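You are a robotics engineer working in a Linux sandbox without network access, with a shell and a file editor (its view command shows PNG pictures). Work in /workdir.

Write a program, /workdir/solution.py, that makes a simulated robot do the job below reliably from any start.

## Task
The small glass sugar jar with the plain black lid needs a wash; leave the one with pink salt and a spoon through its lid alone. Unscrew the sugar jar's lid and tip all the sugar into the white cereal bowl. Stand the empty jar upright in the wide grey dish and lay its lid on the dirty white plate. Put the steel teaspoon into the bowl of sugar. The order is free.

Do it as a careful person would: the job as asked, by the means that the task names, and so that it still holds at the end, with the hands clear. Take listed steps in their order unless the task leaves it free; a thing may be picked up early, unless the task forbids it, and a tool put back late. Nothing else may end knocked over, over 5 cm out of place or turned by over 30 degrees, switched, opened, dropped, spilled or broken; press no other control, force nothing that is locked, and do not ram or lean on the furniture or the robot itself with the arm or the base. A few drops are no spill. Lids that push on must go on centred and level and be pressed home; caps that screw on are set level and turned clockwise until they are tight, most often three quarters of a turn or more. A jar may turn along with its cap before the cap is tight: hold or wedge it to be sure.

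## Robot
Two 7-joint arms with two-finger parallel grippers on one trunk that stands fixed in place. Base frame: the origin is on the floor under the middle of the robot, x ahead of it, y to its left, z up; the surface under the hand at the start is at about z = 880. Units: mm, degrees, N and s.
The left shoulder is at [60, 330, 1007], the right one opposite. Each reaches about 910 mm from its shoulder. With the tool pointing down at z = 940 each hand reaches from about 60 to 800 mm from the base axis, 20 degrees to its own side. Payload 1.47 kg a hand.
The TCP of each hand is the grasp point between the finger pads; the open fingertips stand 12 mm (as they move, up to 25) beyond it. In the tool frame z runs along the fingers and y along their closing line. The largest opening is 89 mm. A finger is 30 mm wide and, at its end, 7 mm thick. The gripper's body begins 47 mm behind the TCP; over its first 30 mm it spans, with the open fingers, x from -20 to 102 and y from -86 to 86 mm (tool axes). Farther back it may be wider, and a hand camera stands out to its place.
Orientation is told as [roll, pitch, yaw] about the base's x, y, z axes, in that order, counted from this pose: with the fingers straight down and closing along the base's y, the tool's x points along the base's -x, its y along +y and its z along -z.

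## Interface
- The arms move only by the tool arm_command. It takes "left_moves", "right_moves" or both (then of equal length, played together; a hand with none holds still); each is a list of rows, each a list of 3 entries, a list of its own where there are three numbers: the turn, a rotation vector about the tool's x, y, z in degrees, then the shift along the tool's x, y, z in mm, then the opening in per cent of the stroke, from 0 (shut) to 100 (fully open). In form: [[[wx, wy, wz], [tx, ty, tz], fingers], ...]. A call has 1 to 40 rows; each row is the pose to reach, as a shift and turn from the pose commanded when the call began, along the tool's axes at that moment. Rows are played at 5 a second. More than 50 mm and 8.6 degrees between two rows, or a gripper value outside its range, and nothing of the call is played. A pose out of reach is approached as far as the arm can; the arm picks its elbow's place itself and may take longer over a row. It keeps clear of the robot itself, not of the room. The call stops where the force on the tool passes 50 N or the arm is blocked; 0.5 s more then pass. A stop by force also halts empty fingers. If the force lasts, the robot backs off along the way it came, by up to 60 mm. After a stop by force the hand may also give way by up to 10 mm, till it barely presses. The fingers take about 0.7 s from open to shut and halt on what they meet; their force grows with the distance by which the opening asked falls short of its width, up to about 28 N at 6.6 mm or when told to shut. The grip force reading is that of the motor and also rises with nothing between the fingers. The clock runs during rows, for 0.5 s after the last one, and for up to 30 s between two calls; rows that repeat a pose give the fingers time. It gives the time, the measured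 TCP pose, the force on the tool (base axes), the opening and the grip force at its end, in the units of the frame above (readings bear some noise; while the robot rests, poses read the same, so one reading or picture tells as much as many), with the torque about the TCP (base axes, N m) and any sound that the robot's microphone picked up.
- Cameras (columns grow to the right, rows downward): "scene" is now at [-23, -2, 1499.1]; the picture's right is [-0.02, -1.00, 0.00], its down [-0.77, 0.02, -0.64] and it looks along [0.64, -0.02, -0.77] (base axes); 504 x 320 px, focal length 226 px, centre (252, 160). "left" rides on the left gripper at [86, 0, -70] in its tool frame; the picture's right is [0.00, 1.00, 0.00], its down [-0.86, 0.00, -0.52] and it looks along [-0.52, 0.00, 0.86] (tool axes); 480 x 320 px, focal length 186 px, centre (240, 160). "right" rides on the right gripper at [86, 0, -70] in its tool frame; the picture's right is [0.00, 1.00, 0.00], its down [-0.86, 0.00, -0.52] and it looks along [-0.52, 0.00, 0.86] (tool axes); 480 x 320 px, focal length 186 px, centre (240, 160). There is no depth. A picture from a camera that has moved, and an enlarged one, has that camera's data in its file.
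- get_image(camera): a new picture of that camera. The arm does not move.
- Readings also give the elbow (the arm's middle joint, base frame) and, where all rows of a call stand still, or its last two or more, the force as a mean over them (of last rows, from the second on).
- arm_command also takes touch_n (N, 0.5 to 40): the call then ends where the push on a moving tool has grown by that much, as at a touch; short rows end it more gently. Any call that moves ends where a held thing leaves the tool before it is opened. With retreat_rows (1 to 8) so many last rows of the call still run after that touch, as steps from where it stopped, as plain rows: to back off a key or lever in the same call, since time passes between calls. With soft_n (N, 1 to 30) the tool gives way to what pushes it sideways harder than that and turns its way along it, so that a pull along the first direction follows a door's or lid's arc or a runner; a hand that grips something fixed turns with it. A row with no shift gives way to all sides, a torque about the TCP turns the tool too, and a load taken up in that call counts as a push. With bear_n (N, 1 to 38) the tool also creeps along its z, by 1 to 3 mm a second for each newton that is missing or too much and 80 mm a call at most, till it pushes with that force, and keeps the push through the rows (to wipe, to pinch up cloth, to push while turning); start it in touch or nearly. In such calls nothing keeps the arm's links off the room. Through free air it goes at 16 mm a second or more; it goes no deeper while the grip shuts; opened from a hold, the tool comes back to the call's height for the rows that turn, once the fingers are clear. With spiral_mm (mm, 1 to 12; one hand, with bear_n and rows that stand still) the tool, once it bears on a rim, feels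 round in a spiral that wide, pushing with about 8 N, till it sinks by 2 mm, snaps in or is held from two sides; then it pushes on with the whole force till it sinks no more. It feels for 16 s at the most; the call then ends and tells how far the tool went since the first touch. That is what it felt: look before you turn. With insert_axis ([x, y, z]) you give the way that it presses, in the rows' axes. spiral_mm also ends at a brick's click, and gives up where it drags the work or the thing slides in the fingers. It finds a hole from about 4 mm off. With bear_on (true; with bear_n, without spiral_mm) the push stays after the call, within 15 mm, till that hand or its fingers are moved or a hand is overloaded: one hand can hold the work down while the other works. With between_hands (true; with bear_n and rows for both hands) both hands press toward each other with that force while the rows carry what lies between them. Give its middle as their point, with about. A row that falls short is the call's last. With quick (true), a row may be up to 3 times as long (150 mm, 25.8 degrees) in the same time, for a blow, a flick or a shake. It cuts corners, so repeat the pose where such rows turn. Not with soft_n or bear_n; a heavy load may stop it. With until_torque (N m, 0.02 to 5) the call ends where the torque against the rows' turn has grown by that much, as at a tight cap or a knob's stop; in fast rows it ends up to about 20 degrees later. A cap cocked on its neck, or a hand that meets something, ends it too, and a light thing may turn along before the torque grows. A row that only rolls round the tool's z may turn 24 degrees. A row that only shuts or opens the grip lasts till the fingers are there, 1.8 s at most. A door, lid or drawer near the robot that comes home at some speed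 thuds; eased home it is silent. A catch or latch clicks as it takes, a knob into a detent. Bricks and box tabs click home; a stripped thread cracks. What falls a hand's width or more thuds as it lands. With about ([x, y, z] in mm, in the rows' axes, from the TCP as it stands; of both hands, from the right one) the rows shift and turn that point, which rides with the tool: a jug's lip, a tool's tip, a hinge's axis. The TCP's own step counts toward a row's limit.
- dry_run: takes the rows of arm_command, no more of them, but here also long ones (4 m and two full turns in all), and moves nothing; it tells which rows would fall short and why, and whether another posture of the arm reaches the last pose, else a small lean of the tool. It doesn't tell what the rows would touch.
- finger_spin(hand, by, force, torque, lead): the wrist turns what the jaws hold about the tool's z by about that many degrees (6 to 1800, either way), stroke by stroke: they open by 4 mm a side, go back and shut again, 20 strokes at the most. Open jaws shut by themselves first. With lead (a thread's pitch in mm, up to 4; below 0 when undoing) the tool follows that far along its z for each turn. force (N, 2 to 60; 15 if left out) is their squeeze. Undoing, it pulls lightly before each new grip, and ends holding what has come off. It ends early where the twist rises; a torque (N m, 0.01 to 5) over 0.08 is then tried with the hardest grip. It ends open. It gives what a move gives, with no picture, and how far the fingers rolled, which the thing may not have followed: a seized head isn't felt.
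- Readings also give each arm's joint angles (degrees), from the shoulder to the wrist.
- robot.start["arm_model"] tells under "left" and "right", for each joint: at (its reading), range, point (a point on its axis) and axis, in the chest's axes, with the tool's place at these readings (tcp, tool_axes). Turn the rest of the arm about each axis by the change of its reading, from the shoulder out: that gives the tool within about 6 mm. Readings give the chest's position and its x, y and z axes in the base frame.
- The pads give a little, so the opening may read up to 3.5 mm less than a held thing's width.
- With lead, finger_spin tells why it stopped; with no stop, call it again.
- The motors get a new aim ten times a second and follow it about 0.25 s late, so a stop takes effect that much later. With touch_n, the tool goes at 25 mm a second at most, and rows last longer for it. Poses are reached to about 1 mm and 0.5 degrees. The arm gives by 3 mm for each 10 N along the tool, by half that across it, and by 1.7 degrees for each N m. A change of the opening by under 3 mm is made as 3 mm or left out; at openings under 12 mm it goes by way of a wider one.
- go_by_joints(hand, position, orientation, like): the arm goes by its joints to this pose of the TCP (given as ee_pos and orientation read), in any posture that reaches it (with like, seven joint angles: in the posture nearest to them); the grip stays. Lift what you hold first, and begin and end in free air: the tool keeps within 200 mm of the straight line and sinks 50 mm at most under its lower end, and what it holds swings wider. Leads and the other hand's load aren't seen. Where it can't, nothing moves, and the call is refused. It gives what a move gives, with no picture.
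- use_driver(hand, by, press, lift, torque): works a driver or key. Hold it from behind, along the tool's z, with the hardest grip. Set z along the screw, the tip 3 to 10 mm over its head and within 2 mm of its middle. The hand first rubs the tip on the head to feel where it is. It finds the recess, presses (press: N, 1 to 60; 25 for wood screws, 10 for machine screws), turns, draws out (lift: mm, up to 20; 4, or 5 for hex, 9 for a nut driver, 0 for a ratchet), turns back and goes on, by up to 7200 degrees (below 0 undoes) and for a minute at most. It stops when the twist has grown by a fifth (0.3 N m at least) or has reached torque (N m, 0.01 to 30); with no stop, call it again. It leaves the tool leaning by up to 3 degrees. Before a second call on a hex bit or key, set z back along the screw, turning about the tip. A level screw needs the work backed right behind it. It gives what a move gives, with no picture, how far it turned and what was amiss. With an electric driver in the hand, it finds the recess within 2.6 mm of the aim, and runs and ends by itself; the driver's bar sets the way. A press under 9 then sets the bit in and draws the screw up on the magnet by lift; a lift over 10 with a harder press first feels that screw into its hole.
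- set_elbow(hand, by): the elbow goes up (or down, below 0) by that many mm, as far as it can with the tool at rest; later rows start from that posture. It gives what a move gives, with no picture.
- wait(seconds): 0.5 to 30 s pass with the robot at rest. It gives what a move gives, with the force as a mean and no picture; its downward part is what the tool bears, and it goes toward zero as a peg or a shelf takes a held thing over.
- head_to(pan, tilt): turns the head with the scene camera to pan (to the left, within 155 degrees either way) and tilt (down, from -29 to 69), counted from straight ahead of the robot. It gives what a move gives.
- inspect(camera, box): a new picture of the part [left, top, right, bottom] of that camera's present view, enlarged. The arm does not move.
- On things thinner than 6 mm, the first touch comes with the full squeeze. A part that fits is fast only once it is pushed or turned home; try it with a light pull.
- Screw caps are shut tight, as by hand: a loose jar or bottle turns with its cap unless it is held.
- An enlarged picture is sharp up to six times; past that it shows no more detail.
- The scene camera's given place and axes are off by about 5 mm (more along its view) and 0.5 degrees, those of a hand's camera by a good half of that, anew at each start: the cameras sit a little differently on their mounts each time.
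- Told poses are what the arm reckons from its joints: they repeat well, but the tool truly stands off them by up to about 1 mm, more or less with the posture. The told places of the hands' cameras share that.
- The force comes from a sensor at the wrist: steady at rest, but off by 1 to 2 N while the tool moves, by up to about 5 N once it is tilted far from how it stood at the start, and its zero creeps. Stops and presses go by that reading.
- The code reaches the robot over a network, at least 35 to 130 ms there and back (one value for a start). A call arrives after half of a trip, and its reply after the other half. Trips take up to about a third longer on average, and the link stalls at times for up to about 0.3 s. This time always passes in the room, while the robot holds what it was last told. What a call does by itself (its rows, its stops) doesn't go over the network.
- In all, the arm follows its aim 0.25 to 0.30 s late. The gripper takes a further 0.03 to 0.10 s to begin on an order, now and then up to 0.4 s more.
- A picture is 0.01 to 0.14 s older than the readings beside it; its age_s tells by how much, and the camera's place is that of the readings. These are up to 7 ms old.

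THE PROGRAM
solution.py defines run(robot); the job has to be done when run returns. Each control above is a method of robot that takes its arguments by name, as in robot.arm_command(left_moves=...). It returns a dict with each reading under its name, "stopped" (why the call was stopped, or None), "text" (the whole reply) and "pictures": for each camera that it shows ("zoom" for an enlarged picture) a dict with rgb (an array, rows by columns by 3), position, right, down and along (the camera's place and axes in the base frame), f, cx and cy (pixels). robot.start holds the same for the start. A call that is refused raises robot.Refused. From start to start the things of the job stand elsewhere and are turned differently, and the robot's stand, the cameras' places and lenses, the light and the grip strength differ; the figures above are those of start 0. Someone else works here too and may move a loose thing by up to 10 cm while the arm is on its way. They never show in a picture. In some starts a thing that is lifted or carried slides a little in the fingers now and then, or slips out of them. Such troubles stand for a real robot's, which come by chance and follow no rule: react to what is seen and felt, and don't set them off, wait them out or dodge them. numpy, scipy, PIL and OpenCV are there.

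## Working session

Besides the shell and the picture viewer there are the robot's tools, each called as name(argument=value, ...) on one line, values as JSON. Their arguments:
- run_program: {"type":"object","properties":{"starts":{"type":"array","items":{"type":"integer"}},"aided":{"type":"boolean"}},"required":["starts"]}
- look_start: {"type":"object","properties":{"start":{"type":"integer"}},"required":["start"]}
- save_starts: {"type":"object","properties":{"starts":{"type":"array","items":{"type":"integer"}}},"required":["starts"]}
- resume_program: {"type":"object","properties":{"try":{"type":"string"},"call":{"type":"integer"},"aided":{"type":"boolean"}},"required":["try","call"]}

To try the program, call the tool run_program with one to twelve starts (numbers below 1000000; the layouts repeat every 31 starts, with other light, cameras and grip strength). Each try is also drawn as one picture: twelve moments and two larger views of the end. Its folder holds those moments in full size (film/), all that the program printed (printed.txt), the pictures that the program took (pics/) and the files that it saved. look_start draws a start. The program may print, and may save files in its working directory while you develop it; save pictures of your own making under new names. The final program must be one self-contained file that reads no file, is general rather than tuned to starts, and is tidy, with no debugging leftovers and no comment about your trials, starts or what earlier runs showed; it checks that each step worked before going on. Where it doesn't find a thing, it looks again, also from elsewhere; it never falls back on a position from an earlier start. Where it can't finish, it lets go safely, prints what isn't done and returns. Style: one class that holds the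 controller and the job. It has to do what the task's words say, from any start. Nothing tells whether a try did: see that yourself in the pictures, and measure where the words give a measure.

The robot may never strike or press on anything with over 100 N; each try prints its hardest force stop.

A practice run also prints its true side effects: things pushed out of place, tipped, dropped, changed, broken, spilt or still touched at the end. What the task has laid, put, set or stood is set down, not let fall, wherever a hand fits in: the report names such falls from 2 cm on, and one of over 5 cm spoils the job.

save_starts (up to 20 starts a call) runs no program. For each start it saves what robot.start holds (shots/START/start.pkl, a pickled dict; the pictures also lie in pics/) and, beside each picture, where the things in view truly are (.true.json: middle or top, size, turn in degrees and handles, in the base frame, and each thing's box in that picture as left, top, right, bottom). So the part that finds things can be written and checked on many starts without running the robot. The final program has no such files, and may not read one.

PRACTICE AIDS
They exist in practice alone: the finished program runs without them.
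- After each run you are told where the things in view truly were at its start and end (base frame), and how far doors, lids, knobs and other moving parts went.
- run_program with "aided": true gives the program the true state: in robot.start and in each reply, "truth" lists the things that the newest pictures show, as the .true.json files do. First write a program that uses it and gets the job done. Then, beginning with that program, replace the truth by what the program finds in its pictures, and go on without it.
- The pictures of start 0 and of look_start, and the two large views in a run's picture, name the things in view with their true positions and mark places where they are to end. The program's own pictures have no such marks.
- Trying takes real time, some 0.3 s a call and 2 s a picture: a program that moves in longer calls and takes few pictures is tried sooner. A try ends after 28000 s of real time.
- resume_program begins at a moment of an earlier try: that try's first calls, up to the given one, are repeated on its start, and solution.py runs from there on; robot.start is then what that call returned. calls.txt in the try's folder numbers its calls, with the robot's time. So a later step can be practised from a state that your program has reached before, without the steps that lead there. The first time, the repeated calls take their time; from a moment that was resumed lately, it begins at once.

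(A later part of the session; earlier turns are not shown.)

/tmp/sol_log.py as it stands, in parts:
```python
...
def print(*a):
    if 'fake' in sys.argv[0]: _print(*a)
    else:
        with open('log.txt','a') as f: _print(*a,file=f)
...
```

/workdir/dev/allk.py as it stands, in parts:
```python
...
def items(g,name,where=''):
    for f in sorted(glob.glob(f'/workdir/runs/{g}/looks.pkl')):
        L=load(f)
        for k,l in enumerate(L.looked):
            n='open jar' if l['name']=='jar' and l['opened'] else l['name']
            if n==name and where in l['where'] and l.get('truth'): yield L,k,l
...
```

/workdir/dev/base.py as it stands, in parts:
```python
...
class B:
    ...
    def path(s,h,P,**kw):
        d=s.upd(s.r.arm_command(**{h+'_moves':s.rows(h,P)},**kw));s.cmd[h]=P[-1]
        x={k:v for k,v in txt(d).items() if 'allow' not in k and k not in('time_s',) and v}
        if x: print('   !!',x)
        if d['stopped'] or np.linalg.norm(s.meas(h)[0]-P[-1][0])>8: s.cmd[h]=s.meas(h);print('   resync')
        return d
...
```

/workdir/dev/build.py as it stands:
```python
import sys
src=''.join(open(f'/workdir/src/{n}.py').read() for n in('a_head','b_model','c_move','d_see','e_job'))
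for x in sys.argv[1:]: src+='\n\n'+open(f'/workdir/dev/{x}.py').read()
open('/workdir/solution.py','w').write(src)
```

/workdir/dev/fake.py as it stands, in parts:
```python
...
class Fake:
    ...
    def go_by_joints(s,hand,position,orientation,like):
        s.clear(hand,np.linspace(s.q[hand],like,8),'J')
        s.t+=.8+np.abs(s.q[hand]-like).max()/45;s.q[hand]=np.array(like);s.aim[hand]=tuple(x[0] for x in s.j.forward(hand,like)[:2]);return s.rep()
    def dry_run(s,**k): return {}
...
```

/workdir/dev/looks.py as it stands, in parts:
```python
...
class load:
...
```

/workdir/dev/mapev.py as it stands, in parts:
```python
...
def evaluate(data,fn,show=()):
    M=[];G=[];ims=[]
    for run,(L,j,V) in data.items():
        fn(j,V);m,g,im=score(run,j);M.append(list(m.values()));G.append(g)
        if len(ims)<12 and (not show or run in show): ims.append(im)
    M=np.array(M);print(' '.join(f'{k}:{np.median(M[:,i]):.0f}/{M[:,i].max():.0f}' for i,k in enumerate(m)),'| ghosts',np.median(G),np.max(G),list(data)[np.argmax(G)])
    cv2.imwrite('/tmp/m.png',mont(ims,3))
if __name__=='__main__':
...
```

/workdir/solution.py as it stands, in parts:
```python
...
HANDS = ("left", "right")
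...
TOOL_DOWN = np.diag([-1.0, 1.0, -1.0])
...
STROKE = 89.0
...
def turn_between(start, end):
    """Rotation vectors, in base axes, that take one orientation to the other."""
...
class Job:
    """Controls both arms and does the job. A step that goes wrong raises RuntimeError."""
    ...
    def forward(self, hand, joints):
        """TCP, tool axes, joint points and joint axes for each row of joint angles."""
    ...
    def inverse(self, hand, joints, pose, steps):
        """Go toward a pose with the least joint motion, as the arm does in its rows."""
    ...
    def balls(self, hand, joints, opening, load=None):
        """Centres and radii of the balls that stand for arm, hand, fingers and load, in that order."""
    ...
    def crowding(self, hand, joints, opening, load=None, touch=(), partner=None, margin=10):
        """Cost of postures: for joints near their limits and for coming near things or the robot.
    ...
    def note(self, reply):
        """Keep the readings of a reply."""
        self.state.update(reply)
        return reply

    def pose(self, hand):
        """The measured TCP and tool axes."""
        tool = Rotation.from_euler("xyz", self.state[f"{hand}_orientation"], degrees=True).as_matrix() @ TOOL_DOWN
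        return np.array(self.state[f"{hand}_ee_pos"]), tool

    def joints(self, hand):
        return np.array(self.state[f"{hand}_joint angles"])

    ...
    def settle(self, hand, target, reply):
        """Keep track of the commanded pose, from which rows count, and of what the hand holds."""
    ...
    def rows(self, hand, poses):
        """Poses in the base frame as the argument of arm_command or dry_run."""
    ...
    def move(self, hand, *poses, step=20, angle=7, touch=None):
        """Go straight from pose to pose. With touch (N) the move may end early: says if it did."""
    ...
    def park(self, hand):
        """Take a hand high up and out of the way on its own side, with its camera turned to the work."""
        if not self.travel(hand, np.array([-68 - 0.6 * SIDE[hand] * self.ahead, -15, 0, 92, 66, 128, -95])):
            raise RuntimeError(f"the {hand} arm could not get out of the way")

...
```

resume_program(try="031_start140", call=33)

```text
start 140: the program ran to its end; ended at 50 s after 6 calls; force stops 0; side effects: none; picture: runs/033_start140/film.png
truly, at the start (base frame, mm): sugar jar middle [549.0, 61.0, 932.0], turned 168.0 degrees; cereal bowl middle [320.0, 257.0, 914.0], turned 39.0 degrees; pasta bowl middle [354.0, -453.0, 902.0], turned -94.0 degrees; sugar jar lid middle [549.0, 61.0, 981.0], turned 168.0 degrees; lunch plate middle [605.0, 300.0, 890.0], turned -90.0 degrees; teaspoon middle [622.0, -61.0, 887.0], turned -76.0 degrees; sponge middle [550.0, -305.0, 896.0]; plastic beaker middle [645.0, -404.0, 977.0], turned -90.0 degrees; lid middle [530.0, 438.0, 996.0], turned -60.0 degrees; plastic beaker middle [645.0, -404.0, 943.0], turned -90.0 degrees
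truly, at the end (base frame, mm): sugar jar middle [549.0, 61.0, 932.0], turned 168.0 degrees; cereal bowl middle [320.0, 257.0, 914.0], turned 39.0 degrees; pasta bowl middle [354.0, -453.0, 902.0], turned -94.0 degrees; sugar jar lid middle [549.0, 61.0, 981.0], turned 168.0 degrees; lunch plate middle [605.0, 300.0, 890.0], turned -90.0 degrees; teaspoon middle [622.0, -61.0, 887.0], turned -76.0 degrees; lid middle [530.0, 438.0, 996.0], turned -60.0 degrees; steel pot clip middle [705.0, -587.0, 1259.0], turned -90.0 degrees; frother plunger middle [705.0, -614.0, 1232.0], turned -90.0 degrees; cutlery caddy middle [717.0, -618.0, 1212.0], turned -90.0 degrees; juice box middle [530.0, 438.0, 939.0], turned -60.0 degrees; plastic spoon middle [741.0, -604.0, 1234.0], turned 10.0 degrees
truly, parts that move: toaster browning dial turns from 0 (shut) to 250 (open) degrees: 100 at the start, 100 to 100 on the way, 100 at the end; kettle lid turns from 0 (shut) to 82 (open) degrees: -0 at the start, -0 to -0 on the way, -0 at the end
q0 [-79.3 -14.9   2.2  91.6  66.4 128.6 -95.2]
[-65, -15, -1, 96, 74, 119, -101] sv 116 -> [3, 0, -2, 0, 0, -1, 0] 45.7 time_s: 45.7|left_ee_pos: [363.6, 411.0, 1339.6]|left_orient
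[-79, -15, 2, 92, 66, 129, -95] sv 116 -> [-1, 0, 1, 0, 0, 0, 0] 46.9 time_s: 46.9|left_ee_pos: [363.5, 410.6, 1339.7]|left_orient
[-58, -14, -3, 99, 77, 114, -104] sv 116 -> [3, 0, -2, 0, 0, -1, 0] 48.2 time_s: 48.2|left_ee_pos: [363.5, 411.0, 1339.7]|left_orient
[-79, -15, 2, 92, 66, 129, -95] sv 116 -> [0, 0, 0, 0, 0, 0, 0] 49.5 time_s: 49.5|left_ee_pos: [363.6, 410.7, 1339.6]|left_orient
[  -9.  -13.  -14.  115.  103.   80. -124.] sv 117 refused it found no way there; nothing moved
```

```bash
cd /workdir && python dev/build.py && cat >> solution.py <<'EOF'

import pickle
def run(robot):
    d=pickle.load(open('/workdir/runs/031_start140/looks.pkl','rb'))['start']
    now=robot.wait(seconds=0.5)
    class R:
        start={**d,**now,'arm_model':d['arm_model'],'pictures':{},'head pan, tilt':d['head pan, tilt']}
        def __getattr__(s,k): return getattr(robot,k)
    s=Job(R());h='right'
    q0=s.joints(h);goal=np.array([61.9,-11.8,-29.6,137.8,139.4,31.3,-153.7])
    def go(q,tag=''):
        tcp,tool,P,A=(p[0] for p in s.forward(h,q))
        ang=Rotation.from_matrix(tool@TOOL_DOWN).as_euler('xyz',degrees=True)
        I=lambda v:np.round(v).astype(int).tolist()
        try:
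            r=s.note(robot.go_by_joints(hand=h,position=tcp.tolist(),orientation=ang.tolist(),like=q.tolist()))
            if tag: print(tag,I(q),I(tcp),I(ang),'->',I(s.joints(h)-q))
        except robot.Refused as e:
            print(tag,I(q),I(tcp),I(ang),'refused',str(e)[:30]);return None
        return np.abs(s.joints(h)-q).max()<25
    m=q0+0.5*(goal-q0)
    tests=[('J7+40',m+[0,0,0,0,0,0,40]),('J7+80',m+[0,0,0,0,0,0,80]),('J5-40',m+[0,0,0,0,-40,0,0]),('J5-80',m+[0,0,0,0,-80,0,0]),('J1-40',m+[-40,0,0,0,0,0,0]),('J2-15',m+[0,-15,0,0,0,0,0]),('J4-25',m+[0,0,0,-25,0,0,0]),('J6+30',m+[0,0,0,0,0,30,0]),('J6-30',m+[0,0,0,0,0,-30,0]),('t.4',q0+0.4*(goal-q0)),('t.33',q0+0.33*(goal-q0)),('t.2',q0+0.2*(goal-q0)),('t.25',q0+0.25*(goal-q0))]
    for tag,q in tests:
        ok=go(q,tag)
        if ok is False: break
        if ok and not go(q0): break
EOF
```

```text
(no output)
```

resume_program(try="031_start140", call=33)

```text
start 140: the program ran to its end; ended at 72 s after 19 calls; force stops 0; side effects: none; picture: runs/034_start140/film.png
truly, at the start (base frame, mm): sugar jar middle [549.0, 61.0, 932.0], turned 168.0 degrees; cereal bowl middle [320.0, 257.0, 914.0], turned 39.0 degrees; pasta bowl middle [354.0, -453.0, 902.0], turned -94.0 degrees; sugar jar lid middle [549.0, 61.0, 981.0], turned 168.0 degrees; lunch plate middle [605.0, 300.0, 890.0], turned -90.0 degrees; teaspoon middle [622.0, -61.0, 887.0], turned -76.0 degrees; sponge middle [550.0, -305.0, 896.0]; plastic beaker middle [645.0, -404.0, 977.0], turned -90.0 degrees; lid middle [530.0, 438.0, 996.0], turned -60.0 degrees; plastic beaker middle [645.0, -404.0, 943.0], turned -90.0 degrees
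truly, at the end (base frame, mm): sugar jar middle [549.0, 61.0, 932.0], turned 168.0 degrees; cereal bowl middle [320.0, 257.0, 914.0], turned 39.0 degrees; pasta bowl middle [354.0, -453.0, 902.0], turned -94.0 degrees; sugar jar lid middle [549.0, 61.0, 981.0], turned 168.0 degrees; lunch plate middle [605.0, 300.0, 890.0], turned -90.0 degrees; teaspoon middle [622.0, -61.0, 887.0], turned -76.0 degrees; steel pot clip middle [705.0, -587.0, 1259.0], turned -90.0 degrees; frother plunger middle [705.0, -614.0, 1232.0], turned -90.0 degrees; plastic spoon middle [741.0, -604.0, 1234.0], turned 10.0 degrees; cutlery caddy middle [717.0, -618.0, 1212.0], turned -90.0 degrees; lid middle [530.0, 438.0, 996.0], turned -60.0 degrees; plastic beaker middle [645.0, -404.0, 977.0], turned -90.0 degrees; juice box middle [530.0, 438.0, 939.0], turned -60.0 degrees; salt spoon middle [721.0, -493.0, 976.0], turned -115.0 degrees
truly, parts that move: cutlery drawer slides from 0 (shut) to 420 (open) mm: 0 at the start, 0 to 0 on the way, 0 at the end
J7+40 [-9, -13, -14, 115, 103, 80, -84] [566, -313, 1349] [-125, 66, 113] refused it found no way there; nothing
J7+80 [-9, -13, -14, 115, 103, 80, -44] [566, -313, 1349] [-105, 29, 138] refused it found no way there; nothing
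J5-40 [-9, -13, -14, 115, 63, 80, -124] [532, -311, 1195] [43, 54, -68] -> [0, 0, 0, 0, 0, 0, 0]
J5-80 [-9, -13, -14, 115, 23, 80, -124] [471, -404, 1084] [13, 22, -79] -> [0, 0, 0, 0, 0, 0, 0]
J1-40 [-49, -13, -14, 115, 103, 80, -124] [459, -642, 1349] [125, 66, -42] refused it found no way there; nothing
J2-15 [-9, -28, -14, 115, 103, 80, -124] [462, -297, 1466] [122, 51, -4] refused it found no way there; nothing
J4-25 [-9, -13, -14, 90, 103, 80, -124] [508, -301, 1547] [114, 42, -12] -> [-1, 0, 1, 0, 0, 0, 0]
J6+30 [-9, -13, -14, 115, 103, 110, -124] [458, -242, 1383] [126, 56, 27] refused it found no way there; nothing
J6-30 [-9, -13, -14, 115, 103, 50, -124] [620, -427, 1304] [107, 74, -48] -> [0, 0, 0, 0, 0, 0, 0]
t.4 [-23, -14, -11, 110, 96, 90, -119] [531, -362, 1367] [111, 67, -15] refused it found no way there; nothing
t.33 [-33, -14, -8, 107, 90, 96, -115] [502, -392, 1371] [98, 68, -27] refused it found no way there; nothing
t.2 [-51, -14, -4, 101, 81, 109, -107] [441, -441, 1365] [63, 71, -62] -> [0, 0, 0, 0, 0, 0, 0]
t.25 [-44, -14, -6, 103, 85, 104, -110] [466, -424, 1369] [78, 70, -46] -> [-36, 39, 61, -42, -200, -192, 193]
```

```bash
cd /workdir && python dev/build.py && cat >> solution.py <<'EOF'

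import pickle
def run(robot):
    d=pickle.load(open('/workdir/runs/031_start140/looks.pkl','rb'))['start']
    now=robot.wait(seconds=0.5)
    class R:
        start={**d,**now,'arm_model':d['arm_model'],'pictures':{},'head pan, tilt':d['head pan, tilt']}
        def __getattr__(s,k): return getattr(robot,k)
    s=Job(R());h='right'
    q0=s.joints(h);goal=np.array([61.9,-11.8,-29.6,137.8,139.4,31.3,-153.7])
    I=lambda v:np.round(v).astype(int).tolist()
    def go(q,tag=''):
        tcp,tool,P,A=(p[0] for p in s.forward(h,q))
        ang=Rotation.from_matrix(tool@TOOL_DOWN).as_euler('xyz',degrees=True)
        try:
            r=s.note(robot.go_by_joints(hand=h,position=tcp.tolist(),orientation=ang.tolist(),like=q.tolist()))
            s.settle(h,(tcp,tool),r)
            if tag: print(tag,I(q),I(tcp),I(ang),'->',I(s.joints(h)-q))
        except robot.Refused as e:
            print(tag,I(q),I(tcp),I(ang),'refused',str(e)[:30]);return None
        return np.abs(s.joints(h)-q).max()<25
    P=lambda t:tuple(p[0] for p in s.forward(h,q0+t*(goal-q0))[:2])
    r=robot.dry_run(**s.rows(h,[P(t) for t in np.arange(0.05,0.7,0.05)]))
    print(r['text'][:700])
    s.move(h,*[P(t) for t in np.arange(0.05,0.41,0.05)])
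    print('rows',I(s.joints(h)),I(q0+0.4*(goal-q0)))
    q1=s.joints(h)
    go(q1,'same')
    for t in (0.4,0.45,0.5,0.55,0.6,0.65):
        if go(q0+t*(goal-q0),str(t)) is False: break
    print(d['arm_model']['right']['range'])
EOF
```

```text
(no output)
```

resume_program(try="031_start140", call=33)

```text
start 140: the program ran to its end; ended at 56 s after 10 calls; force stops 0; side effects: none; picture: runs/035_start140/film.png
truly, at the start (base frame, mm): sugar jar middle [549.0, 61.0, 932.0], turned 168.0 degrees; cereal bowl middle [320.0, 257.0, 914.0], turned 39.0 degrees; pasta bowl middle [354.0, -453.0, 902.0], turned -94.0 degrees; sugar jar lid middle [549.0, 61.0, 981.0], turned 168.0 degrees; lunch plate middle [605.0, 300.0, 890.0], turned -90.0 degrees; teaspoon middle [622.0, -61.0, 887.0], turned -76.0 degrees; sponge middle [550.0, -305.0, 896.0]; plastic beaker middle [645.0, -404.0, 977.0], turned -90.0 degrees; lid middle [530.0, 438.0, 996.0], turned -60.0 degrees; plastic beaker middle [645.0, -404.0, 943.0], turned -90.0 degrees
truly, at the end (base frame, mm): sugar jar middle [549.0, 61.0, 932.0], turned 168.0 degrees; cereal bowl middle [320.0, 257.0, 914.0], turned 39.0 degrees; pasta bowl middle [354.0, -453.0, 902.0], turned -94.0 degrees; sugar jar lid middle [549.0, 61.0, 981.0], turned 168.0 degrees; lunch plate middle [605.0, 300.0, 890.0], turned -90.0 degrees; teaspoon middle [622.0, -61.0, 887.0], turned -76.0 degrees; spray bottle trigger middle [887.0, -191.0, 1105.0], turned to -0.0 degrees (shut 0.0, open 20.0); plastic beaker middle [645.0, -404.0, 977.0], turned -90.0 degrees; steel pot clip middle [705.0, -587.0, 1259.0], turned -90.0 degrees; lid middle [530.0, 438.0, 996.0], turned -60.0 degrees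; dish brush middle [625.0, -228.0, 900.0], turned 1.0 degrees; plastic beaker middle [645.0, -404.0, 943.0], turned -90.0 degrees; latte mug middle [775.0, -125.0, 947.0], turned -75.0 degrees; frother plunger middle [705.0, -614.0, 1232.0], turned -90.0 degrees; plastic spoon middle [741.0, -604.0, 1234.0], turned 10.0 degrees; sponge middle [550.0, -305.0, 896.0]
truly, parts that move: spray bottle trigger turns from 0 (shut) to 20 (open) degrees: -0 at the start, -0 to -0 on the way, -0 at the end
every row is in reach
rows [-62, -15, 22, 110, 103, 98, -118] [-23, -14, -11, 110, 96, 90, -119]
same [-62, -15, 22, 110, 103, 98, -118] [531, -362, 1367] [111, 67, -15] -> [0, 0, 0, 0, 0, 0, 0]
0.4 [-23, -14, -11, 110, 96, 90, -119] [531, -362, 1367] [111, 67, -15] -> [1, 0, -1, 0, 0, 0, 0]
0.45 [-16, -14, -12, 112, 99, 85, -122] [549, -338, 1360] [118, 66, -8] -> [1, 0, -1, 0, 0, 0, 0]
0.5 [-9, -13, -14, 115, 103, 80, -124] [566, -313, 1349] [125, 66, -2] -> [0, 0, 0, 0, 0, 0, 0]
0.55 [-2, -13, -15, 117, 107, 75, -127] [580, -286, 1334] [131, 67, 3] -> [-1, 0, 1, 0, 0, 0, 0]
0.6 [5, -13, -17, 119, 110, 70, -130] [591, -256, 1315] [136, 68, 8] -> [0, 0, 0, 0, 0, 0, 0]
0.65 [12, -13, -18, 122, 114, 65, -133] [599, -225, 1292] [141, 70, 11] -> [-1, 0, 1, 0, 0, 0, 0]
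[[-175.0, 175.0], [-116.0, 118.0], [-175.0, 175.0], [-3.0, 181.0], [-175.0, 175.0], [-95.0, 178.0], [-175.0, 175.0]]
```

```bash
cd /workdir && python dev/build.py && cat >> solution.py <<'EOF'

import pickle
def run(robot):
    s=Job(robot);rng=np.random.default_rng(int(abs(s.ahead)*10));out=[]
    s.park('left');s.park('right')
    for h in HANDS:
        lo=np.array([-125,-40,-70,65,-150,-20,-150.]);hi=np.array([-60,30,70,135,150,130,150.])
        for n in range(220):
            a=s.joints(h)
            B=np.clip(a+rng.uniform(-45,45,(200,7)),lo,hi)
            B[:,4]=np.clip(a[4]+np.clip(rng.uniform(55,125,200)*(1 if n<150 else -1)-a[4],-45,45),-150,150)
            B=a+np.clip(B-a,-45,45)
            c=s.balls(h,B,STROKE)[0]
            cost=s.crowding(h,B,STROKE)+np.maximum(0,c[...,0].max(1)-430)+np.maximum(0,-250-c[...,0].min(1))+np.maximum(0,1150-c[:,10:,2].min(1))
            b=B[np.argmin(cost+rng.uniform(0,5,200))]
            tcp,tool=(p[0] for p in s.forward(h,b)[:2])
            ang=Rotation.from_matrix(tool@TOOL_DOWN).as_euler('xyz',degrees=True)
            t0=s.state['time_s']
            try:
                r=s.note(robot.go_by_joints(hand=h,position=tcp.tolist(),orientation=ang.tolist(),like=b.tolist()))
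                out.append((h,a,b,s.joints(h),r['stopped'],r['time_s']-t0))
            except robot.Refused as e:
                out.append((h,a,b,None,str(e),0))
        with suppress(RuntimeError): s.park(h)
    pickle.dump(out,open('steps.pkl','wb'))
    print(len(out),sum(o[3] is None for o in out),sum(o[3] is not None and np.abs(o[3]-o[2]).max()>20 for o in out))
EOF
```

```text
(no output)
```

run_program(starts=[8,13])

```text
start 8: the program ran to its end; ended at 771 s after 460 calls; force stops 0; side effects: none; picture: runs/036_start8/film.png
truly, at the start (base frame, mm): sugar jar middle [620.0, -96.0, 932.0], turned 9.0 degrees; cereal bowl middle [459.0, 116.0, 914.0], turned -106.0 degrees; pasta bowl middle [464.0, -447.0, 902.0], turned 88.0 degrees; sugar jar lid middle [620.0, -96.0, 981.0], turned 9.0 degrees; lunch plate middle [722.0, 260.0, 890.0], turned 98.0 degrees; teaspoon middle [680.0, -172.0, 887.0], turned 2.0 degrees; lid middle [630.0, 438.0, 996.0], turned -60.0 degrees; sponge middle [650.0, -305.0, 896.0]
truly, at the end (base frame, mm): sugar jar middle [620.0, -96.0, 932.0], turned 9.0 degrees; cereal bowl middle [459.0, 116.0, 914.0], turned -106.0 degrees; pasta bowl middle [464.0, -447.0, 902.0], turned 88.0 degrees; sugar jar lid middle [620.0, -96.0, 981.0], turned 9.0 degrees; lunch plate middle [722.0, 260.0, 890.0], turned 98.0 degrees; teaspoon middle [680.0, -172.0, 887.0], turned 2.0 degrees; lid middle [630.0, 438.0, 996.0], turned -60.0 degrees
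440 23 45

start 13: the program ran to its end; ended at 816 s after 461 calls; force stops 0; side effects: none; picture: runs/036_start13/film.png
truly, at the start (base frame, mm): sugar jar middle [439.0, -113.0, 932.0], turned -142.0 degrees; cereal bowl middle [713.0, -53.0, 914.0], turned 44.0 degrees; pasta bowl middle [495.0, -548.0, 902.0], turned 12.0 degrees; sugar jar lid middle [439.0, -113.0, 981.0], turned -142.0 degrees; lunch plate middle [755.0, 200.0, 890.0], turned -90.0 degrees; teaspoon middle [758.0, -219.0, 887.0], turned 178.0 degrees; lid middle [680.0, 338.0, 996.0], turned -60.0 degrees
truly, at the end (base frame, mm): sugar jar middle [439.0, -113.0, 932.0], turned -142.0 degrees; cereal bowl middle [713.0, -53.0, 914.0], turned 44.0 degrees; pasta bowl middle [495.0, -548.0, 902.0], turned 12.0 degrees; sugar jar lid middle [439.0, -113.0, 981.0], turned -142.0 degrees; lunch plate middle [755.0, 200.0, 890.0], turned -90.0 degrees; teaspoon middle [758.0, -219.0, 887.0], turned 178.0 degrees
440 13 65
```

```bash
cd /workdir; python - <<'EOF'
import pickle,numpy as np
D=sum((pickle.load(open(f'runs/036_start{n}/steps.pkl','rb')) for n in(8,13)),[])
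I=lambda v:np.round(v).astype(int).tolist()
ok=[o for o in D if o[3] is not None and np.abs(o[3]-o[2]).max()<=20]
bad=[o for o in D if not(o[3] is not None and np.abs(o[3]-o[2]).max()<=20)]
print(len(ok),len(bad))
import matplotlib;matplotlib.use('Agg');import matplotlib.pyplot as P
f,ax=P.subplots(2,3,figsize=(15,9))
def feat(o): return np.r_[o[2],np.abs(o[2]-o[1]).max(),o[1]]
A=np.array([feat(o) for o in ok]);R=np.array([feat(o) for o in bad if o[3] is None])
F=np.array([feat(o) for o in bad if o[3] is not None and np.abs(o[3]-o[2])[3:].max()>40]);N=np.array([feat(o) for o in bad if o[3] is not None and np.abs(o[3]-o[2])[3:].max()<=40])
print(len(R),len(F),len(N))
for a,(i,j) in zip(ax.ravel(),[(4,1),(4,5),(4,3),(2,1),(5,6),(0,1)]):
    a.plot(A[:,i],A[:,j],'.',c='0.7');a.plot(R[:,i],R[:,j],'bx');a.plot(F[:,i],F[:,j],'ro');a.plot(N[:,i],N[:,j],'g+');a.set_xlabel(f'J{i+1}');a.set_ylabel(f'J{j+1}')
P.tight_layout();P.savefig('/tmp/m.png',dpi=80)
for o in bad[:40]: print(o[0][0],I(o[1]),I(o[2]),None if o[3] is None else I(o[3]-o[2]),round(o[5],1))
EOF
```

```text
734 146Traceback (most recent call last):
  File "<stdin>", line 7, in <module>
ModuleNotFoundError: No module named 'matplotlib'
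```

View /tmp/m.png

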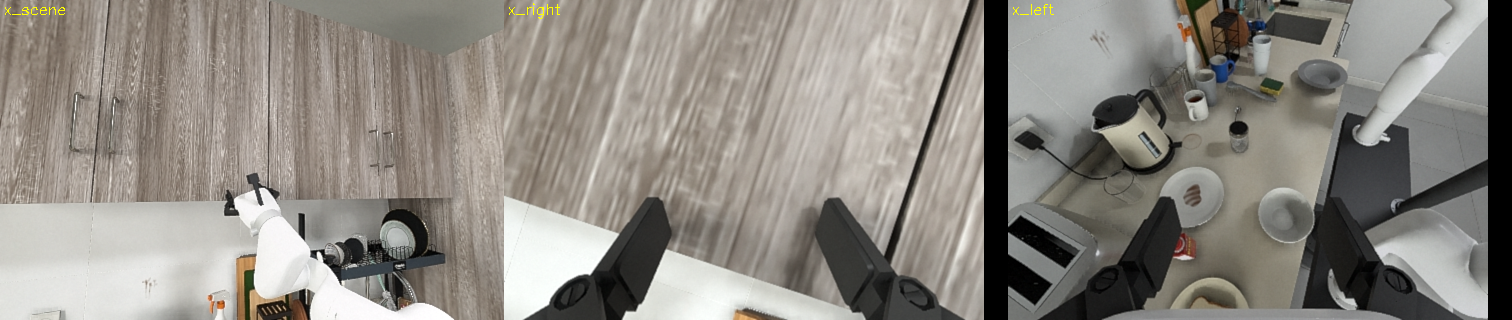

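```bash
cd /workdir && cat > dev/steps.py <<'EOF'
import pickle,numpy as np,cv2
D=sum((pickle.load(open(f'/workdir/runs/036_start{n}/steps.pkl','rb')) for n in(8,13)),[])
I=lambda v:np.round(v).astype(int).tolist()
def kind(o):
    if o[3] is None: return 'R'
    d=np.abs(o[3]-o[2])
    return 'ok' if d.max()<=20 else 'F' if d[3:].max()>40 else 'N'
K=np.array([kind(o) for o in D]);A=np.array([o[1] for o in D]);B=np.array([o[2] for o in D])
if __name__=='__main__':
    print({k:int((K==k).sum()) for k in set(K)})
    ims=[]
    for i,j in [(4,1),(4,5),(4,3),(2,1),(5,6),(0,1)]:
        im=np.full((400,480,3),255,np.uint8);x,y=B[:,i],B[:,j]
        u=(20+440*(x-x.min())/np.ptp(x)).astype(int);v=(380-350*(y-y.min())/np.ptp(y)).astype(int)
        for k,c,r in(('ok',(180,180,180),2),('N',(0,160,0),3),('R',(255,0,0),3),('F',(0,0,255),3)):
            for a,b in zip(u[K==k],v[K==k]): cv2.circle(im,(int(a),int(b)),r,c,-1)
        cv2.putText(im,f'x J{i+1} {x.min():.0f}..{x.max():.0f}  y J{j+1} {y.min():.0f}..{y.max():.0f}',(5,15),0,0.5,(0,0,0));ims.append(im)
    cv2.imwrite('/tmp/m.png',np.vstack([np.hstack(ims[:3]),np.hstack(ims[3:])]))
    for o,k in [(o,k) for o,k in zip(D,K) if k!='ok'][:36]: print(k,o[0][0],I(o[1]),I(o[2]),None if o[3] is None else I(o[3]-o[2]),round(o[5],1))
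EOF
python dev/steps.py
```

```text
{np.str_('N'): 108, np.str_('ok'): 734, np.str_('R'): 36, np.str_('F'): 2}
R l [-61, -15, -3, 92, 65, 127, -94] [-60, -2, -23, 116, 101, 130, -57] None 0
N l [-59, 1, -18, 70, 106, 11, -126] [-70, 0, 11, 65, 100, -20, -142] [20, 0, -20, 2, -5, 0, 5] 1.5
N l [-65, -4, -13, 98, 74, 57, -129] [-60, -1, -58, 65, 86, 31, -146] [-20, 0, 20, 0, 1, 0, 0] 2.4
N l [-80, -1, -38, 65, 87, 32, -146] [-60, 2, -70, 65, 90, 49, -150] [-25, -1, 27, 0, -2, -1, 0] 2.3
N l [-85, 1, -43, 65, 89, 48, -150] [-96, -2, -5, 93, 61, 91, -141] [28, -1, -27, 0, -1, -1, 1] 1.7
N l [-95, -2, -24, 89, 123, 62, -1] [-65, -2, -54, 104, 89, 98, -34] [-27, 0, 27, 0, 1, 0, 0] 1.5
N l [-93, -1, -27, 104, 90, 99, -34] [-60, -2, -44, 94, 86, 73, -64] [-25, 1, 24, 0, 1, 1, 0] 1.4
N l [-85, -1, -20, 94, 86, 74, -64] [-109, -1, -9, 65, 94, 88, -102] [21, 0, -20, 0, -1, -1, 0] 1.6
R l [-70, 1, -25, 69, 64, 126, -43] [-60, -1, -32, 83, 77, 130, -17] None 0
R l [-111, -1, -16, 106, 90, 83, -83] [-89, -1, -36, 130, 124, 113, -99] None 0
R l [-111, -1, -16, 106, 90, 83, -83] [-92, 0, 18, 119, 98, 128, -73] None 0
N l [-62, 3, -2, 70, 94, -20, 3] [-92, -1, 18, 82, 89, -1, -32] [26, 0, -25, 0, -1, 0, 0] 1.5
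N l [-74, -4, -27, 94, 97, 2, -99] [-87, -2, -3, 83, 91, 37, -106] [22, 0, -21, 0, -1, -1, 0] 2.3
R l [-59, -2, -70, 65, 55, 130, -150] [-60, -2, -51, 109, 100, 130, -150] None 0
N l [-58, -1, -74, 65, 83, 129, -107] [-90, 1, -40, 88, 65, 98, -149] [33, 1, -34, 0, 1, 1, 0] 1.6
R l [-57, 2, -74, 88, 66, 100, -149] [-71, 1, -29, 97, 111, 57, -122] None 0
R l [-57, 4, -73, 86, 74, 104, -116] [-72, 4, -35, 116, 119, 90, -92] None 0
R l [-57, 4, -73, 86, 74, 104, -116] [-60, 5, -62, 119, 105, 123, -112] None 0
R l [-70, -5, -40, 66, 65, 119, -98] [-65, 3, -39, 94, 105, 101, -93] None 0
R l [-70, -5, -40, 66, 65, 119, -98] [-85, -3, 3, 84, 83, 119, -54] None 0
N l [-94, -2, -29, 86, 72, 109, -134] [-125, 1, -12, 65, 79, 130, -150] [25, 1, -26, 0, 1, 1, 0] 1.4
N l [-84, 0, -31, 99, 60, 95, -82] [-107, 0, -15, 114, 105, 84, -69] [20, 0, -20, 0, 0, 0, 0] 2.5
N l [-87, 0, -36, 114, 105, 85, -69] [-84, -2, 0, 100, 116, 129, -25] [20, 0, -20, 0, -1, -1, 0] 2.5
N l [-91, 0, -21, 88, 90, 43, 110] [-125, -2, 11, 65, 80, 65, 120] [36, 0, -34, 0, -2, -1, 0] 1.4
N l [-85, 2, -28, 110, 80, 67, 150] [-97, 0, 1, 76, 91, 30, 138] [23, 0, -24, 0, 0, 1, 0] 1.7
N l [-48, -3, -14, 62, 113, -16, 140] [-62, -1, 18, 65, 73, -20, 150] [21, 0, -20, -1, 1, -1, -2] 2.3
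N l [-58, -5, -38, 66, 113, -16, 136] [-68, 3, -12, 65, 108, 8, 145] [18, 1, -20, 0, 1, 1, 1] 1.3
N l [-58, -1, -33, 65, -118, 69, 150] [-102, 1, 12, 65, -94, 80, 116] [44, 0, -45, 0, 1, -1, 0] 2.3
N l [-69, -2, -18, 84, -69, 25, 18] [-81, 0, 15, 65, -68, 30, 35] [24, 0, -24, 0, 0, 0, 0] 1.4
N l [-73, 3, -9, 72, -82, -20, 11] [-97, 0, 17, 86, -88, -7, 44] [24, 0, -24, -1, -2, 0, 2] 1.6
N l [-65, -3, -39, 103, -111, -19, 69] [-77, 0, 4, 95, -66, -20, 61] [29, 0, -28, 1, 3, 0, -3] 1.7
N l [-90, -2, -34, 75, -64, -20, 107] [-60, -1, -70, 65, -108, -20, 79] [-33, 1, 30, -1, 4, -2, -1] 1.8
N l [-60, 3, -70, 65, -62, -2, -32] [-60, -1, -34, 65, -83, -12, -64] [19, 0, -20, -1, -3, -1, 4] 2.4
R r [-65, -15, -5, 92, 65, 127, -94] [-92, 3, 12, 120, 110, 113, -108] None 0
N r [-84, 6, -22, 66, 101, 115, -38] [-75, 0, -52, 65, 121, 109, -62] [-20, 0, 20, 0, 0, 0, 0] 2.3
N r [-54, 3, -58, 69, 111, 26, -111] [-60, 0, -25, 65, 66, 40, -136] [21, 0, -21, 0, 1, 0, 0] 1.7
```

View /tmp/m.png

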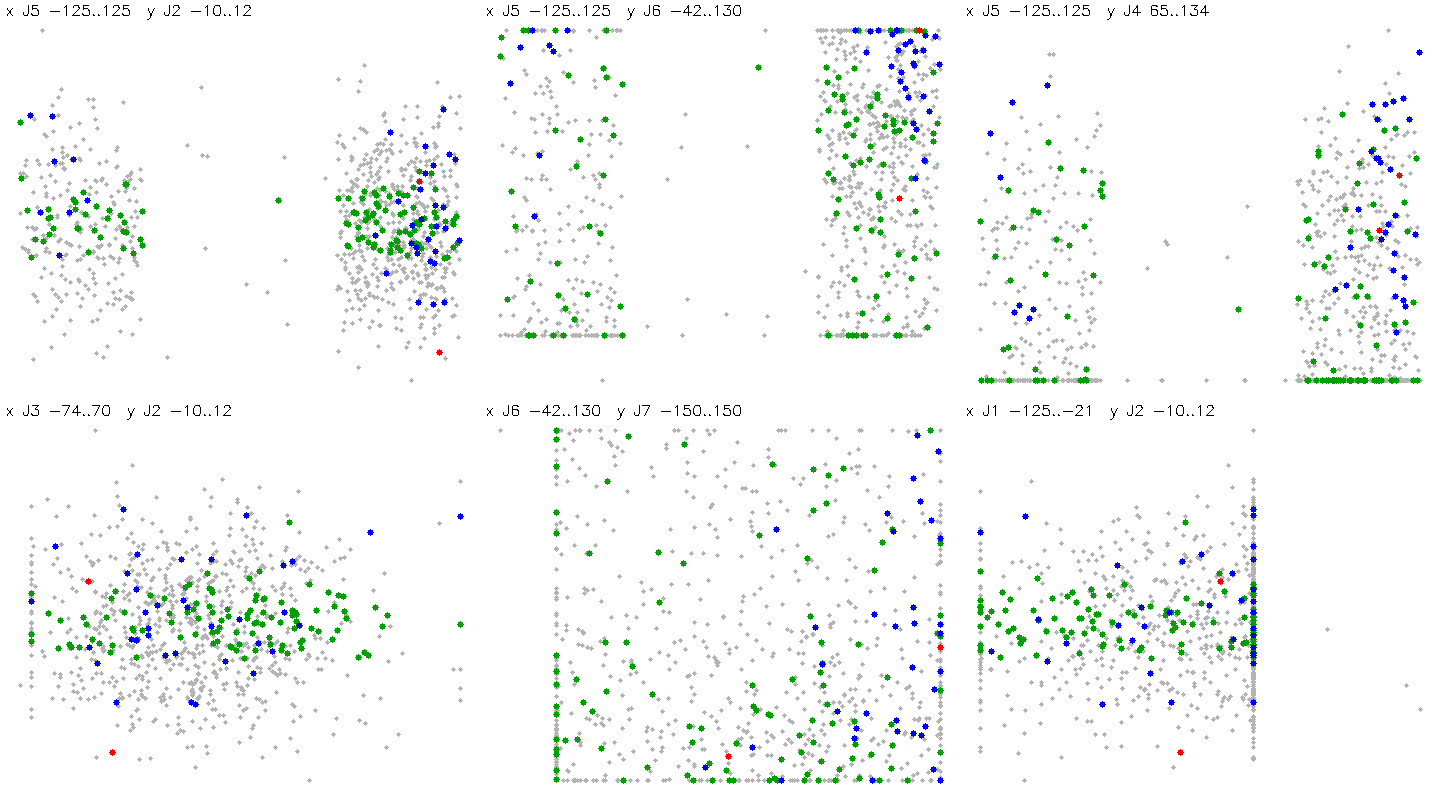

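```bash
cd /workdir && python dev/build.py && cat > /tmp/t.py <<'EOF'
import sys;sys.path[:0]=['/workdir','/workdir/dev']
from steps import *
from solution import *
class R: start={**pickle.load(open('/workdir/shots/8/start.pkl','rb')),'pictures':{}}
s=Job(R());H=np.array([o[0] for o in D]);bad=(K=='R')|(K=='F')
res=np.zeros((len(D),7));err=np.zeros(len(D));sv=np.zeros(len(D));svp=np.zeros(len(D));svu=np.zeros(len(D))
def SV(h,Q,w):
    t,T,P,Ax=s.forward(h,Q);return np.linalg.svd(np.concatenate([np.cross(Ax,t[:,None]-P),w*Ax],2),compute_uv=False)[:,-1]
for h in HANDS:
    m=H==h;pose=s.forward(h,B[m])[:2];q=s.inverse(h,A[m],pose,30);res[m]=q
    t,T=s.forward(h,q)[:2];err[m]=np.linalg.norm(t-pose[0],axis=1)
    sv[m]=SV(h,B[m],250);svp[m]=np.min([SV(h,A[m]+x*(B[m]-A[m]),250) for x in np.linspace(0,1,21)],0)
d=B-A
F={'ikdev':np.abs(res-B).max(1),'ikdev5':np.abs(res-B)[:,4],'err':err,'-sv':-sv,'-svp':-svp,'d5':np.abs(B[:,4])-np.abs(A[:,4]),'d4':d[:,3],'d6':d[:,5],'J6':B[:,5],'J5':np.abs(B[:,4]),'a5':-np.abs(A[:,4]),'a6':A[:,5],'step':np.abs(d).max(1),'norm':np.linalg.norm(d,axis=1)}
for h in HANDS:
    m=H==h
    z=np.array([s.forward(h,A[m]+x*d[m])[0] for x in np.linspace(0,1,21)])
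    F.setdefault('sink',np.zeros(len(D)))[m]=np.minimum(z[0,:,2],z[-1,:,2])-z[...,2].min(0)
    F.setdefault('line',np.zeros(len(D)))[m]=np.linalg.norm(z-(z[0]+np.linspace(0,1,21)[:,None,None]*(z[-1]-z[0])),axis=2).max(0)
    F.setdefault('len',np.zeros(len(D)))[m]=np.linalg.norm(z[0]-z[-1],axis=1)
    F.setdefault('dz',np.zeros(len(D)))[m]=z[-1,:,2]-z[0,:,2]
    TA,TB=s.forward(h,A[m])[1],s.forward(h,B[m])[1]
    F.setdefault('ang',np.zeros(len(D)))[m]=np.linalg.norm(turn_between(TA,TB),axis=1)
    F.setdefault('zB',np.zeros(len(D)))[m]=TB[:,2,2];F.setdefault('zA',np.zeros(len(D)))[m]=TA[:,2,2];F.setdefault('dzz',np.zeros(len(D)))[m]=TB[:,2,2]-TA[:,2,2]
for k,f in F.items(): print(k,'auc %.2f'%(f[bad][:,None]>f[~bad]).mean(),'bad',np.round(np.percentile(f[bad],[0,10,50,90,100]),2),'good',np.round(np.percentile(f[~bad],[0,10,50,90,100]),2))
for i in np.flatnonzero(bad): print(K[i],H[i][0],I(A[i]),I(B[i]),'zA %.2f zB %.2f dz %.0f'%(F['zA'][i],F['zB'][i],F['dz'][i]))
EOF
python /tmp/t.py
```

```text
ikdev auc 0.46 bad [ 0.21  1.37 12.17 29.35 33.31] good [1.100e-01 2.640e+00 1.409e+01 3.442e+01 1.120e+02]
ikdev5 auc 0.40 bad [0.01 0.03 0.39 2.06 2.55] good [0.000e+00 6.000e-02 7.200e-01 4.420e+00 9.091e+01]
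err auc 0.44 bad [0. 0. 0. 0. 0.] good [  0.     0.     0.     0.   214.94]
-sv auc 0.16 bad [-133.23 -127.29  -95.61  -72.75  -41.46] good [-144.82  -99.71  -63.02   -8.16   -0.24]
-svp auc 0.37 bad [-115.95 -109.94  -61.07  -31.08  -19.64] good [-1.3271e+02 -8.3650e+01 -5.1070e+01 -1.6800e+00 -5.0000e-02]
d5 auc 0.84 bad [ 1.16 19.57 33.62 45.   45.  ] good [-45.   -36.73  -0.59  39.89  45.  ]
d4 auc 0.87 bad [ 6.29 12.55 22.51 37.82 43.78] good [-44.32 -23.74   0.    26.19  44.91]
d6 auc 0.56 bad [-42.79 -26.66   0.35  36.75  44.3 ] good [-44.87 -32.94   0.1   30.35  45.  ]
J6 auc 0.81 bad [ 38.23  67.53 119.29 130.   130.  ] good [-42.   -20.    56.67 125.46 130.  ]
J5 auc 0.75 bad [ 76.88  88.73 105.97 117.18 124.24] good [  3.4   62.36  88.52 115.08 124.94]
a5 auc 0.73 bad [-111.8   -90.5   -67.95  -60.15  -54.9 ] good [-132.5  -114.2   -87.95  -62.71   -3.2 ]
a6 auc 0.78 bad [ 54.7   78.3  100.75 129.83 130.6 ] good [-87.   -19.6   56.8  125.58 131.  ]
step auc 0.60 bad [25.84 30.79 41.3  45.   45.  ] good [ 8.98 24.39 38.26 45.   45.  ]
norm auc 0.64 bad [34.93 41.57 61.66 77.32 83.51] good [14.24 34.69 54.82 70.65 95.76]
sink auc 0.26 bad [ 0.    0.    0.    5.45 16.91] good [ 0.    0.    0.    0.   25.57]
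line auc 0.53 bad [ 2.88 10.56 22.13 45.57 93.98] good [  0.44   6.35  21.21  49.75 128.22]
len auc 0.30 bad [ 42.19  73.01 159.72 270.1  522.14] good [ 19.59  96.36 245.44 427.53 680.64]
dz auc 0.46 bad [-140.3   -84.52  -11.85   34.48  140.01] good [-463.95 -231.26    1.68  232.94  514.74]
ang auc 0.72 bad [32.97 41.23 58.96 78.5  97.16] good [  3.48  22.79  44.5   71.37 102.37]
zB auc 0.72 bad [-0.25  0.04  0.34  0.49  0.66] good [-0.95 -0.38  0.07  0.45  0.7 ]
zA auc 0.18 bad [-0.65 -0.52 -0.3  -0.05  0.11] good [-0.95 -0.38  0.07  0.46  0.7 ]
dzz auc 0.92 bad [0.28 0.4  0.59 0.85 0.99] good [-1.08 -0.49  0.    0.5   0.89]
R l [-61, -15, -3, 92, 65, 127, -94] [-60, -2, -23, 116, 101, 130, -57] zA -0.45 zB 0.41 dz -25
R l [-70, 1, -25, 69, 64, 126, -43] [-60, -1, -32, 83, 77, 130, -17] zA -0.54 zB -0.25 dz -1
R l [-111, -1, -16, 106, 90, 83, -83] [-89, -1, -36, 130, 124, 113, -99] zA -0.02 zB 0.66 dz 18
R l [-111, -1, -16, 106, 90, 83, -83] [-92, 0, 18, 119, 98, 128, -73] zA -0.02 zB 0.39 dz 12
R l [-59, -2, -70, 65, 55, 130, -150] [-60, -2, -51, 109, 100, 130, -150] zA -0.65 zB 0.34 dz -15
R l [-57, 2, -74, 88, 66, 100, -149] [-71, 1, -29, 97, 111, 57, -122] zA -0.43 zB 0.21 dz 77
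R l [-57, 4, -73, 86, 74, 104, -116] [-72, 4, -35, 116, 119, 90, -92] zA -0.34 zB 0.38 dz -58
R l [-57, 4, -73, 86, 74, 104, -116] [-60, 5, -62, 119, 105, 123, -112] zA -0.34 zB 0.41 dz -48
R l [-70, -5, -40, 66, 65, 119, -98] [-65, 3, -39, 94, 105, 101, -93] zA -0.51 zB 0.25 dz -35
R l [-70, -5, -40, 66, 65, 119, -98] [-85, -3, 3, 84, 83, 119, -54] zA -0.51 zB -0.19 dz -32
R r [-65, -15, -5, 92, 65, 127, -94] [-92, 3, 12, 120, 110, 113, -108] zA -0.45 zB 0.49 dz -76
F r [-84, 0, -24, 64, 112, 130, -24] [-78, -8, -44, 105, 113, 130, -36] zA -0.02 zB 0.47 dz -100
R r [-77, -3, -8, 94, 70, 130, 36] [-87, 1, -19, 121, 115, 120, -2] zA -0.24 zB 0.57 dz 14
R r [-64, -1, -46, 66, 90, 102, 28] [-60, -5, -18, 85, 116, 66, 65] zA -0.08 zB 0.48 dz 23
R r [-61, 4, -61, 77, 64, 130, -3] [-60, 1, -70, 99, 90, 130, -24] zA -0.50 zB 0.08 dz 24
R r [-76, 0, -27, 68, 61, 78, 36] [-105, -1, 4, 110, 97, 112, 63] zA -0.37 zB 0.23 dz -140
R r [-76, 0, -27, 68, 61, 78, 36] [-111, 0, -2, 93, 103, 109, 78] zA -0.37 zB 0.23 dz -23
R r [-54, -1, -53, 88, 96, 92, 71] [-60, 4, -11, 94, 123, 127, 72] zA 0.11 zB 0.50 dz 37
R r [-119, -3, 15, 66, 59, 95, 117] [-125, 5, 41, 91, 85, 129, 131] zA -0.51 zB 0.04 dz -83
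R r [-104, -2, -17, 64, 84, 92, 117] [-122, -2, 9, 81, 111, 119, 108] zA -0.10 zB 0.21 dz -18
R r [-60, 7, -3, 87, -66, 130, 48] [-63, 1, -20, 123, -87, 130, 57] zA -0.26 zB 0.33 dz -42
R r [-86, 3, -11, 79, -82, 85, 101] [-60, 0, -33, 105, -113, 121, 146] zA -0.12 zB 0.47 dz -9
R r [-90, -6, 46, 101, -62, 131, 17] [-114, 6, 70, 120, -106, 130, 57] zA -0.23 zB 0.44 dz 11
R r [-91, -2, 9, 66, -61, 130, 81] [-80, 1, 13, 77, -97, 123, 88] zA -0.62 zB -0.02 dz 87
R l [-73, -1, -57, 65, 58, 88, -15] [-60, 2, -36, 108, 103, 104, -9] zA -0.47 zB 0.26 dz -133
R l [-104, 2, -4, 65, 65, 55, -67] [-96, -5, -16, 87, 110, 84, -51] zA -0.10 zB 0.38 dz 11
R r [-88, 1, -41, 75, 86, 83, -71] [-109, -3, -7, 107, 108, 124, -104] zA -0.06 zB 0.39 dz -75
R r [-72, -6, -58, 65, 96, 130, -98] [-60, -1, -32, 80, 116, 127, -141] zA -0.17 zB 0.24 dz 5
R r [-72, 2, -57, 71, 66, 129, -47] [-60, -3, -49, 90, 110, 113, -19] zA -0.52 zB 0.34 dz 140
F r [-72, 6, -48, 65, 57, 72, -150] [-68, 2, -52, 95, 102, 47, -130] zA -0.42 zB 0.05 dz -89
R r [-82, -4, -25, 65, 86, 99, -61] [-86, 0, -11, 74, 112, 81, -20] zA -0.09 zB 0.39 dz 33
R r [-82, -2, -34, 90, 77, 81, -25] [-80, -5, -42, 109, 101, 120, -16] zA -0.19 zB 0.35 dz 20
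R r [-62, 4, -64, 65, 84, 83, -108] [-60, 7, -40, 81, 116, 97, -106] zA -0.11 zB 0.35 dz -16
R r [-90, -4, -33, 66, 67, 129, -100] [-65, -1, -37, 96, 107, 97, -114] zA -0.53 zB 0.31 dz 14
R r [-61, 1, -17, 65, -71, 105, -82] [-60, 4, -21, 79, -94, 119, -110] zA -0.38 zB 0.02 dz -3
R r [-54, -7, -25, 65, -69, 80, -150] [-60, -2, -26, 80, -102, 68, -150] zA -0.25 zB 0.26 dz -6
R r [-54, -7, -25, 65, -69, 80, -150] [-77, 4, 15, 78, -105, 38, -139] zA -0.25 zB 0.26 dz -50
R r [-48, 2, -19, 88, -84, 61, -150] [-60, 7, 0, 114, -119, 104, -150] zA -0.08 zB 0.52 dz -72
```

```bash
cd /workdir && cat > /tmp/t2.py <<'EOF'
import sys;sys.path[:0]=['/workdir','/workdir/dev']
from steps import *
from solution import *
class R: start={**pickle.load(open('/workdir/shots/8/start.pkl','rb')),'pictures':{}}
s=Job(R());H=np.array([o[0] for o in D]);bad=(K=='R')|(K=='F');d=B-A
T=np.zeros((21,len(D),3));Z=np.zeros((21,len(D),3,3));P=np.zeros((21,len(D),7,3))
for h in HANDS:
    m=H==h
    for i,x in enumerate(np.linspace(0,1,21)): T[i,m],Z[i,m],P[i,m],_=s.forward(h,A[m]+x*d[m])
dz=T[-1,:,2]-T[0,:,2]
def rep(k,f):
    th=f[bad].min();print(k,'auc %.4f'%(f[bad][:,None]>f[~bad]).mean(),'bad',np.round(np.sort(f[bad])[:5]),'good',np.round(np.sort(f[~bad])[-8:]),'goods over',(f[~bad]>th).sum())
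for L in (100,150,200,230,260,290):
    z=T[...,2]-L*Z[...,2,2]
    rep(f'L{L}',z[0]+np.minimum(0,dz)-z.min(0))
for j in (3,4,5,6):
    z=P[:,:,j,2];rep(f'J{j+1}',z[0]+np.minimum(0,dz)-z.min(0))
    rep(f'J{j+1} vs tcp',np.minimum(z[0],T[-1,:,2])-z.min(0))
    rep(f'J{j+1} vs both',np.minimum(z[0],np.minimum(T[0,:,2],T[-1,:,2]))-z.min(0))
z=np.minimum(P[:,:,5,2],T[...,2]);rep('low',z[0]+np.minimum(0,dz)-z.min(0))
print(np.round((P[0,0]-T[0,0])@Z[0,0]))
EOF
python /tmp/t2.py
```

```text
L100 auc 0.9442 bad [ 0.  0.  0.  1. 15.] good [38. 39. 40. 41. 41. 58. 62. 70.] goods over 100
L150 auc 0.9744 bad [ 0.  3. 19. 20. 40.] good [ 57.  59.  60.  61.  61.  87.  94. 105.] goods over 115
L200 auc 0.9920 bad [32. 33. 39. 51. 57.] good [ 76.  78.  80.  81.  81. 116. 125. 140.] goods over 36
L230 auc 0.9930 bad [51. 51. 57. 65. 71.] good [ 90.  92.  93.  94.  96. 134. 144. 161.] goods over 26
L260 auc 0.9935 bad [62. 69. 74. 81. 83.] good [102. 104. 105. 106. 116. 151. 162. 182.] goods over 26
L290 auc 0.9935 bad [74. 82. 87. 90. 93.] good [114. 115. 118. 118. 136. 169. 181. 203.] goods over 28
J4 auc 0.5230 bad [-140. -131. -100.  -89.  -75.] good [ 8.  8.  8.  8.  9.  9. 13. 15.] goods over 664
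J4 vs tcp auc 0.4426 bad [-75. -47. -38. -33. -29.] good [ 8.  9.  9.  9.  9. 12. 12. 12.] goods over 757
J4 vs both auc 0.4905 bad [-75. -47. -40. -38. -38.] good [ 8.  8.  8.  9.  9. 12. 12. 12.] goods over 691
J5 auc 0.9963 bad [61. 64. 65. 65. 67.] good [ 65.  75.  79.  83.  90.  96. 107. 131.] goods over 9
J5 vs tcp auc 0.9036 bad [-65. -39.  -1.   4.  10.] good [ 84.  86. 113. 115. 122. 125. 129. 146.] goods over 732
J5 vs both auc 0.8601 bad [-73. -65. -48. -42. -39.] good [ 84.  86. 113. 115. 122. 125. 129. 146.] goods over 666
J6 auc 0.9963 bad [61. 64. 65. 65. 67.] good [ 65.  75.  79.  83.  90.  96. 107. 131.] goods over 9
J6 vs tcp auc 0.9036 bad [-65. -39.  -1.   4.  10.] good [ 84.  86. 113. 115. 122. 125. 129. 146.] goods over 732
J6 vs both auc 0.8601 bad [-73. -65. -48. -42. -39.] good [ 84.  86. 113. 115. 122. 125. 129. 146.] goods over 666
J7 auc 0.9744 bad [ 0.  3. 19. 20. 40.] good [ 57.  59.  60.  61.  61.  87.  94. 105.] goods over 114
J7 vs tcp auc 0.8718 bad [-38. -28.  -2.   0.   3.] good [65. 73. 74. 74. 76. 78. 86. 92.] goods over 733
J7 vs both auc 0.8348 bad [-90. -77. -45. -38. -28.] good [65. 73. 74. 74. 76. 78. 86. 92.] goods over 823
low auc 0.8938 bad [0. 0. 0. 0. 0.] good [34. 35. 38. 41. 42. 44. 53. 65.] goods over 87
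[[-315.  314.  109.]
 [-315.  314.  109.]
 [ -44.  375.   18.]
 [ -45.  334.  -14.]
 [   6.   76. -247.]
 [   6.   76. -247.]
 [   0.   -0. -150.]]
```

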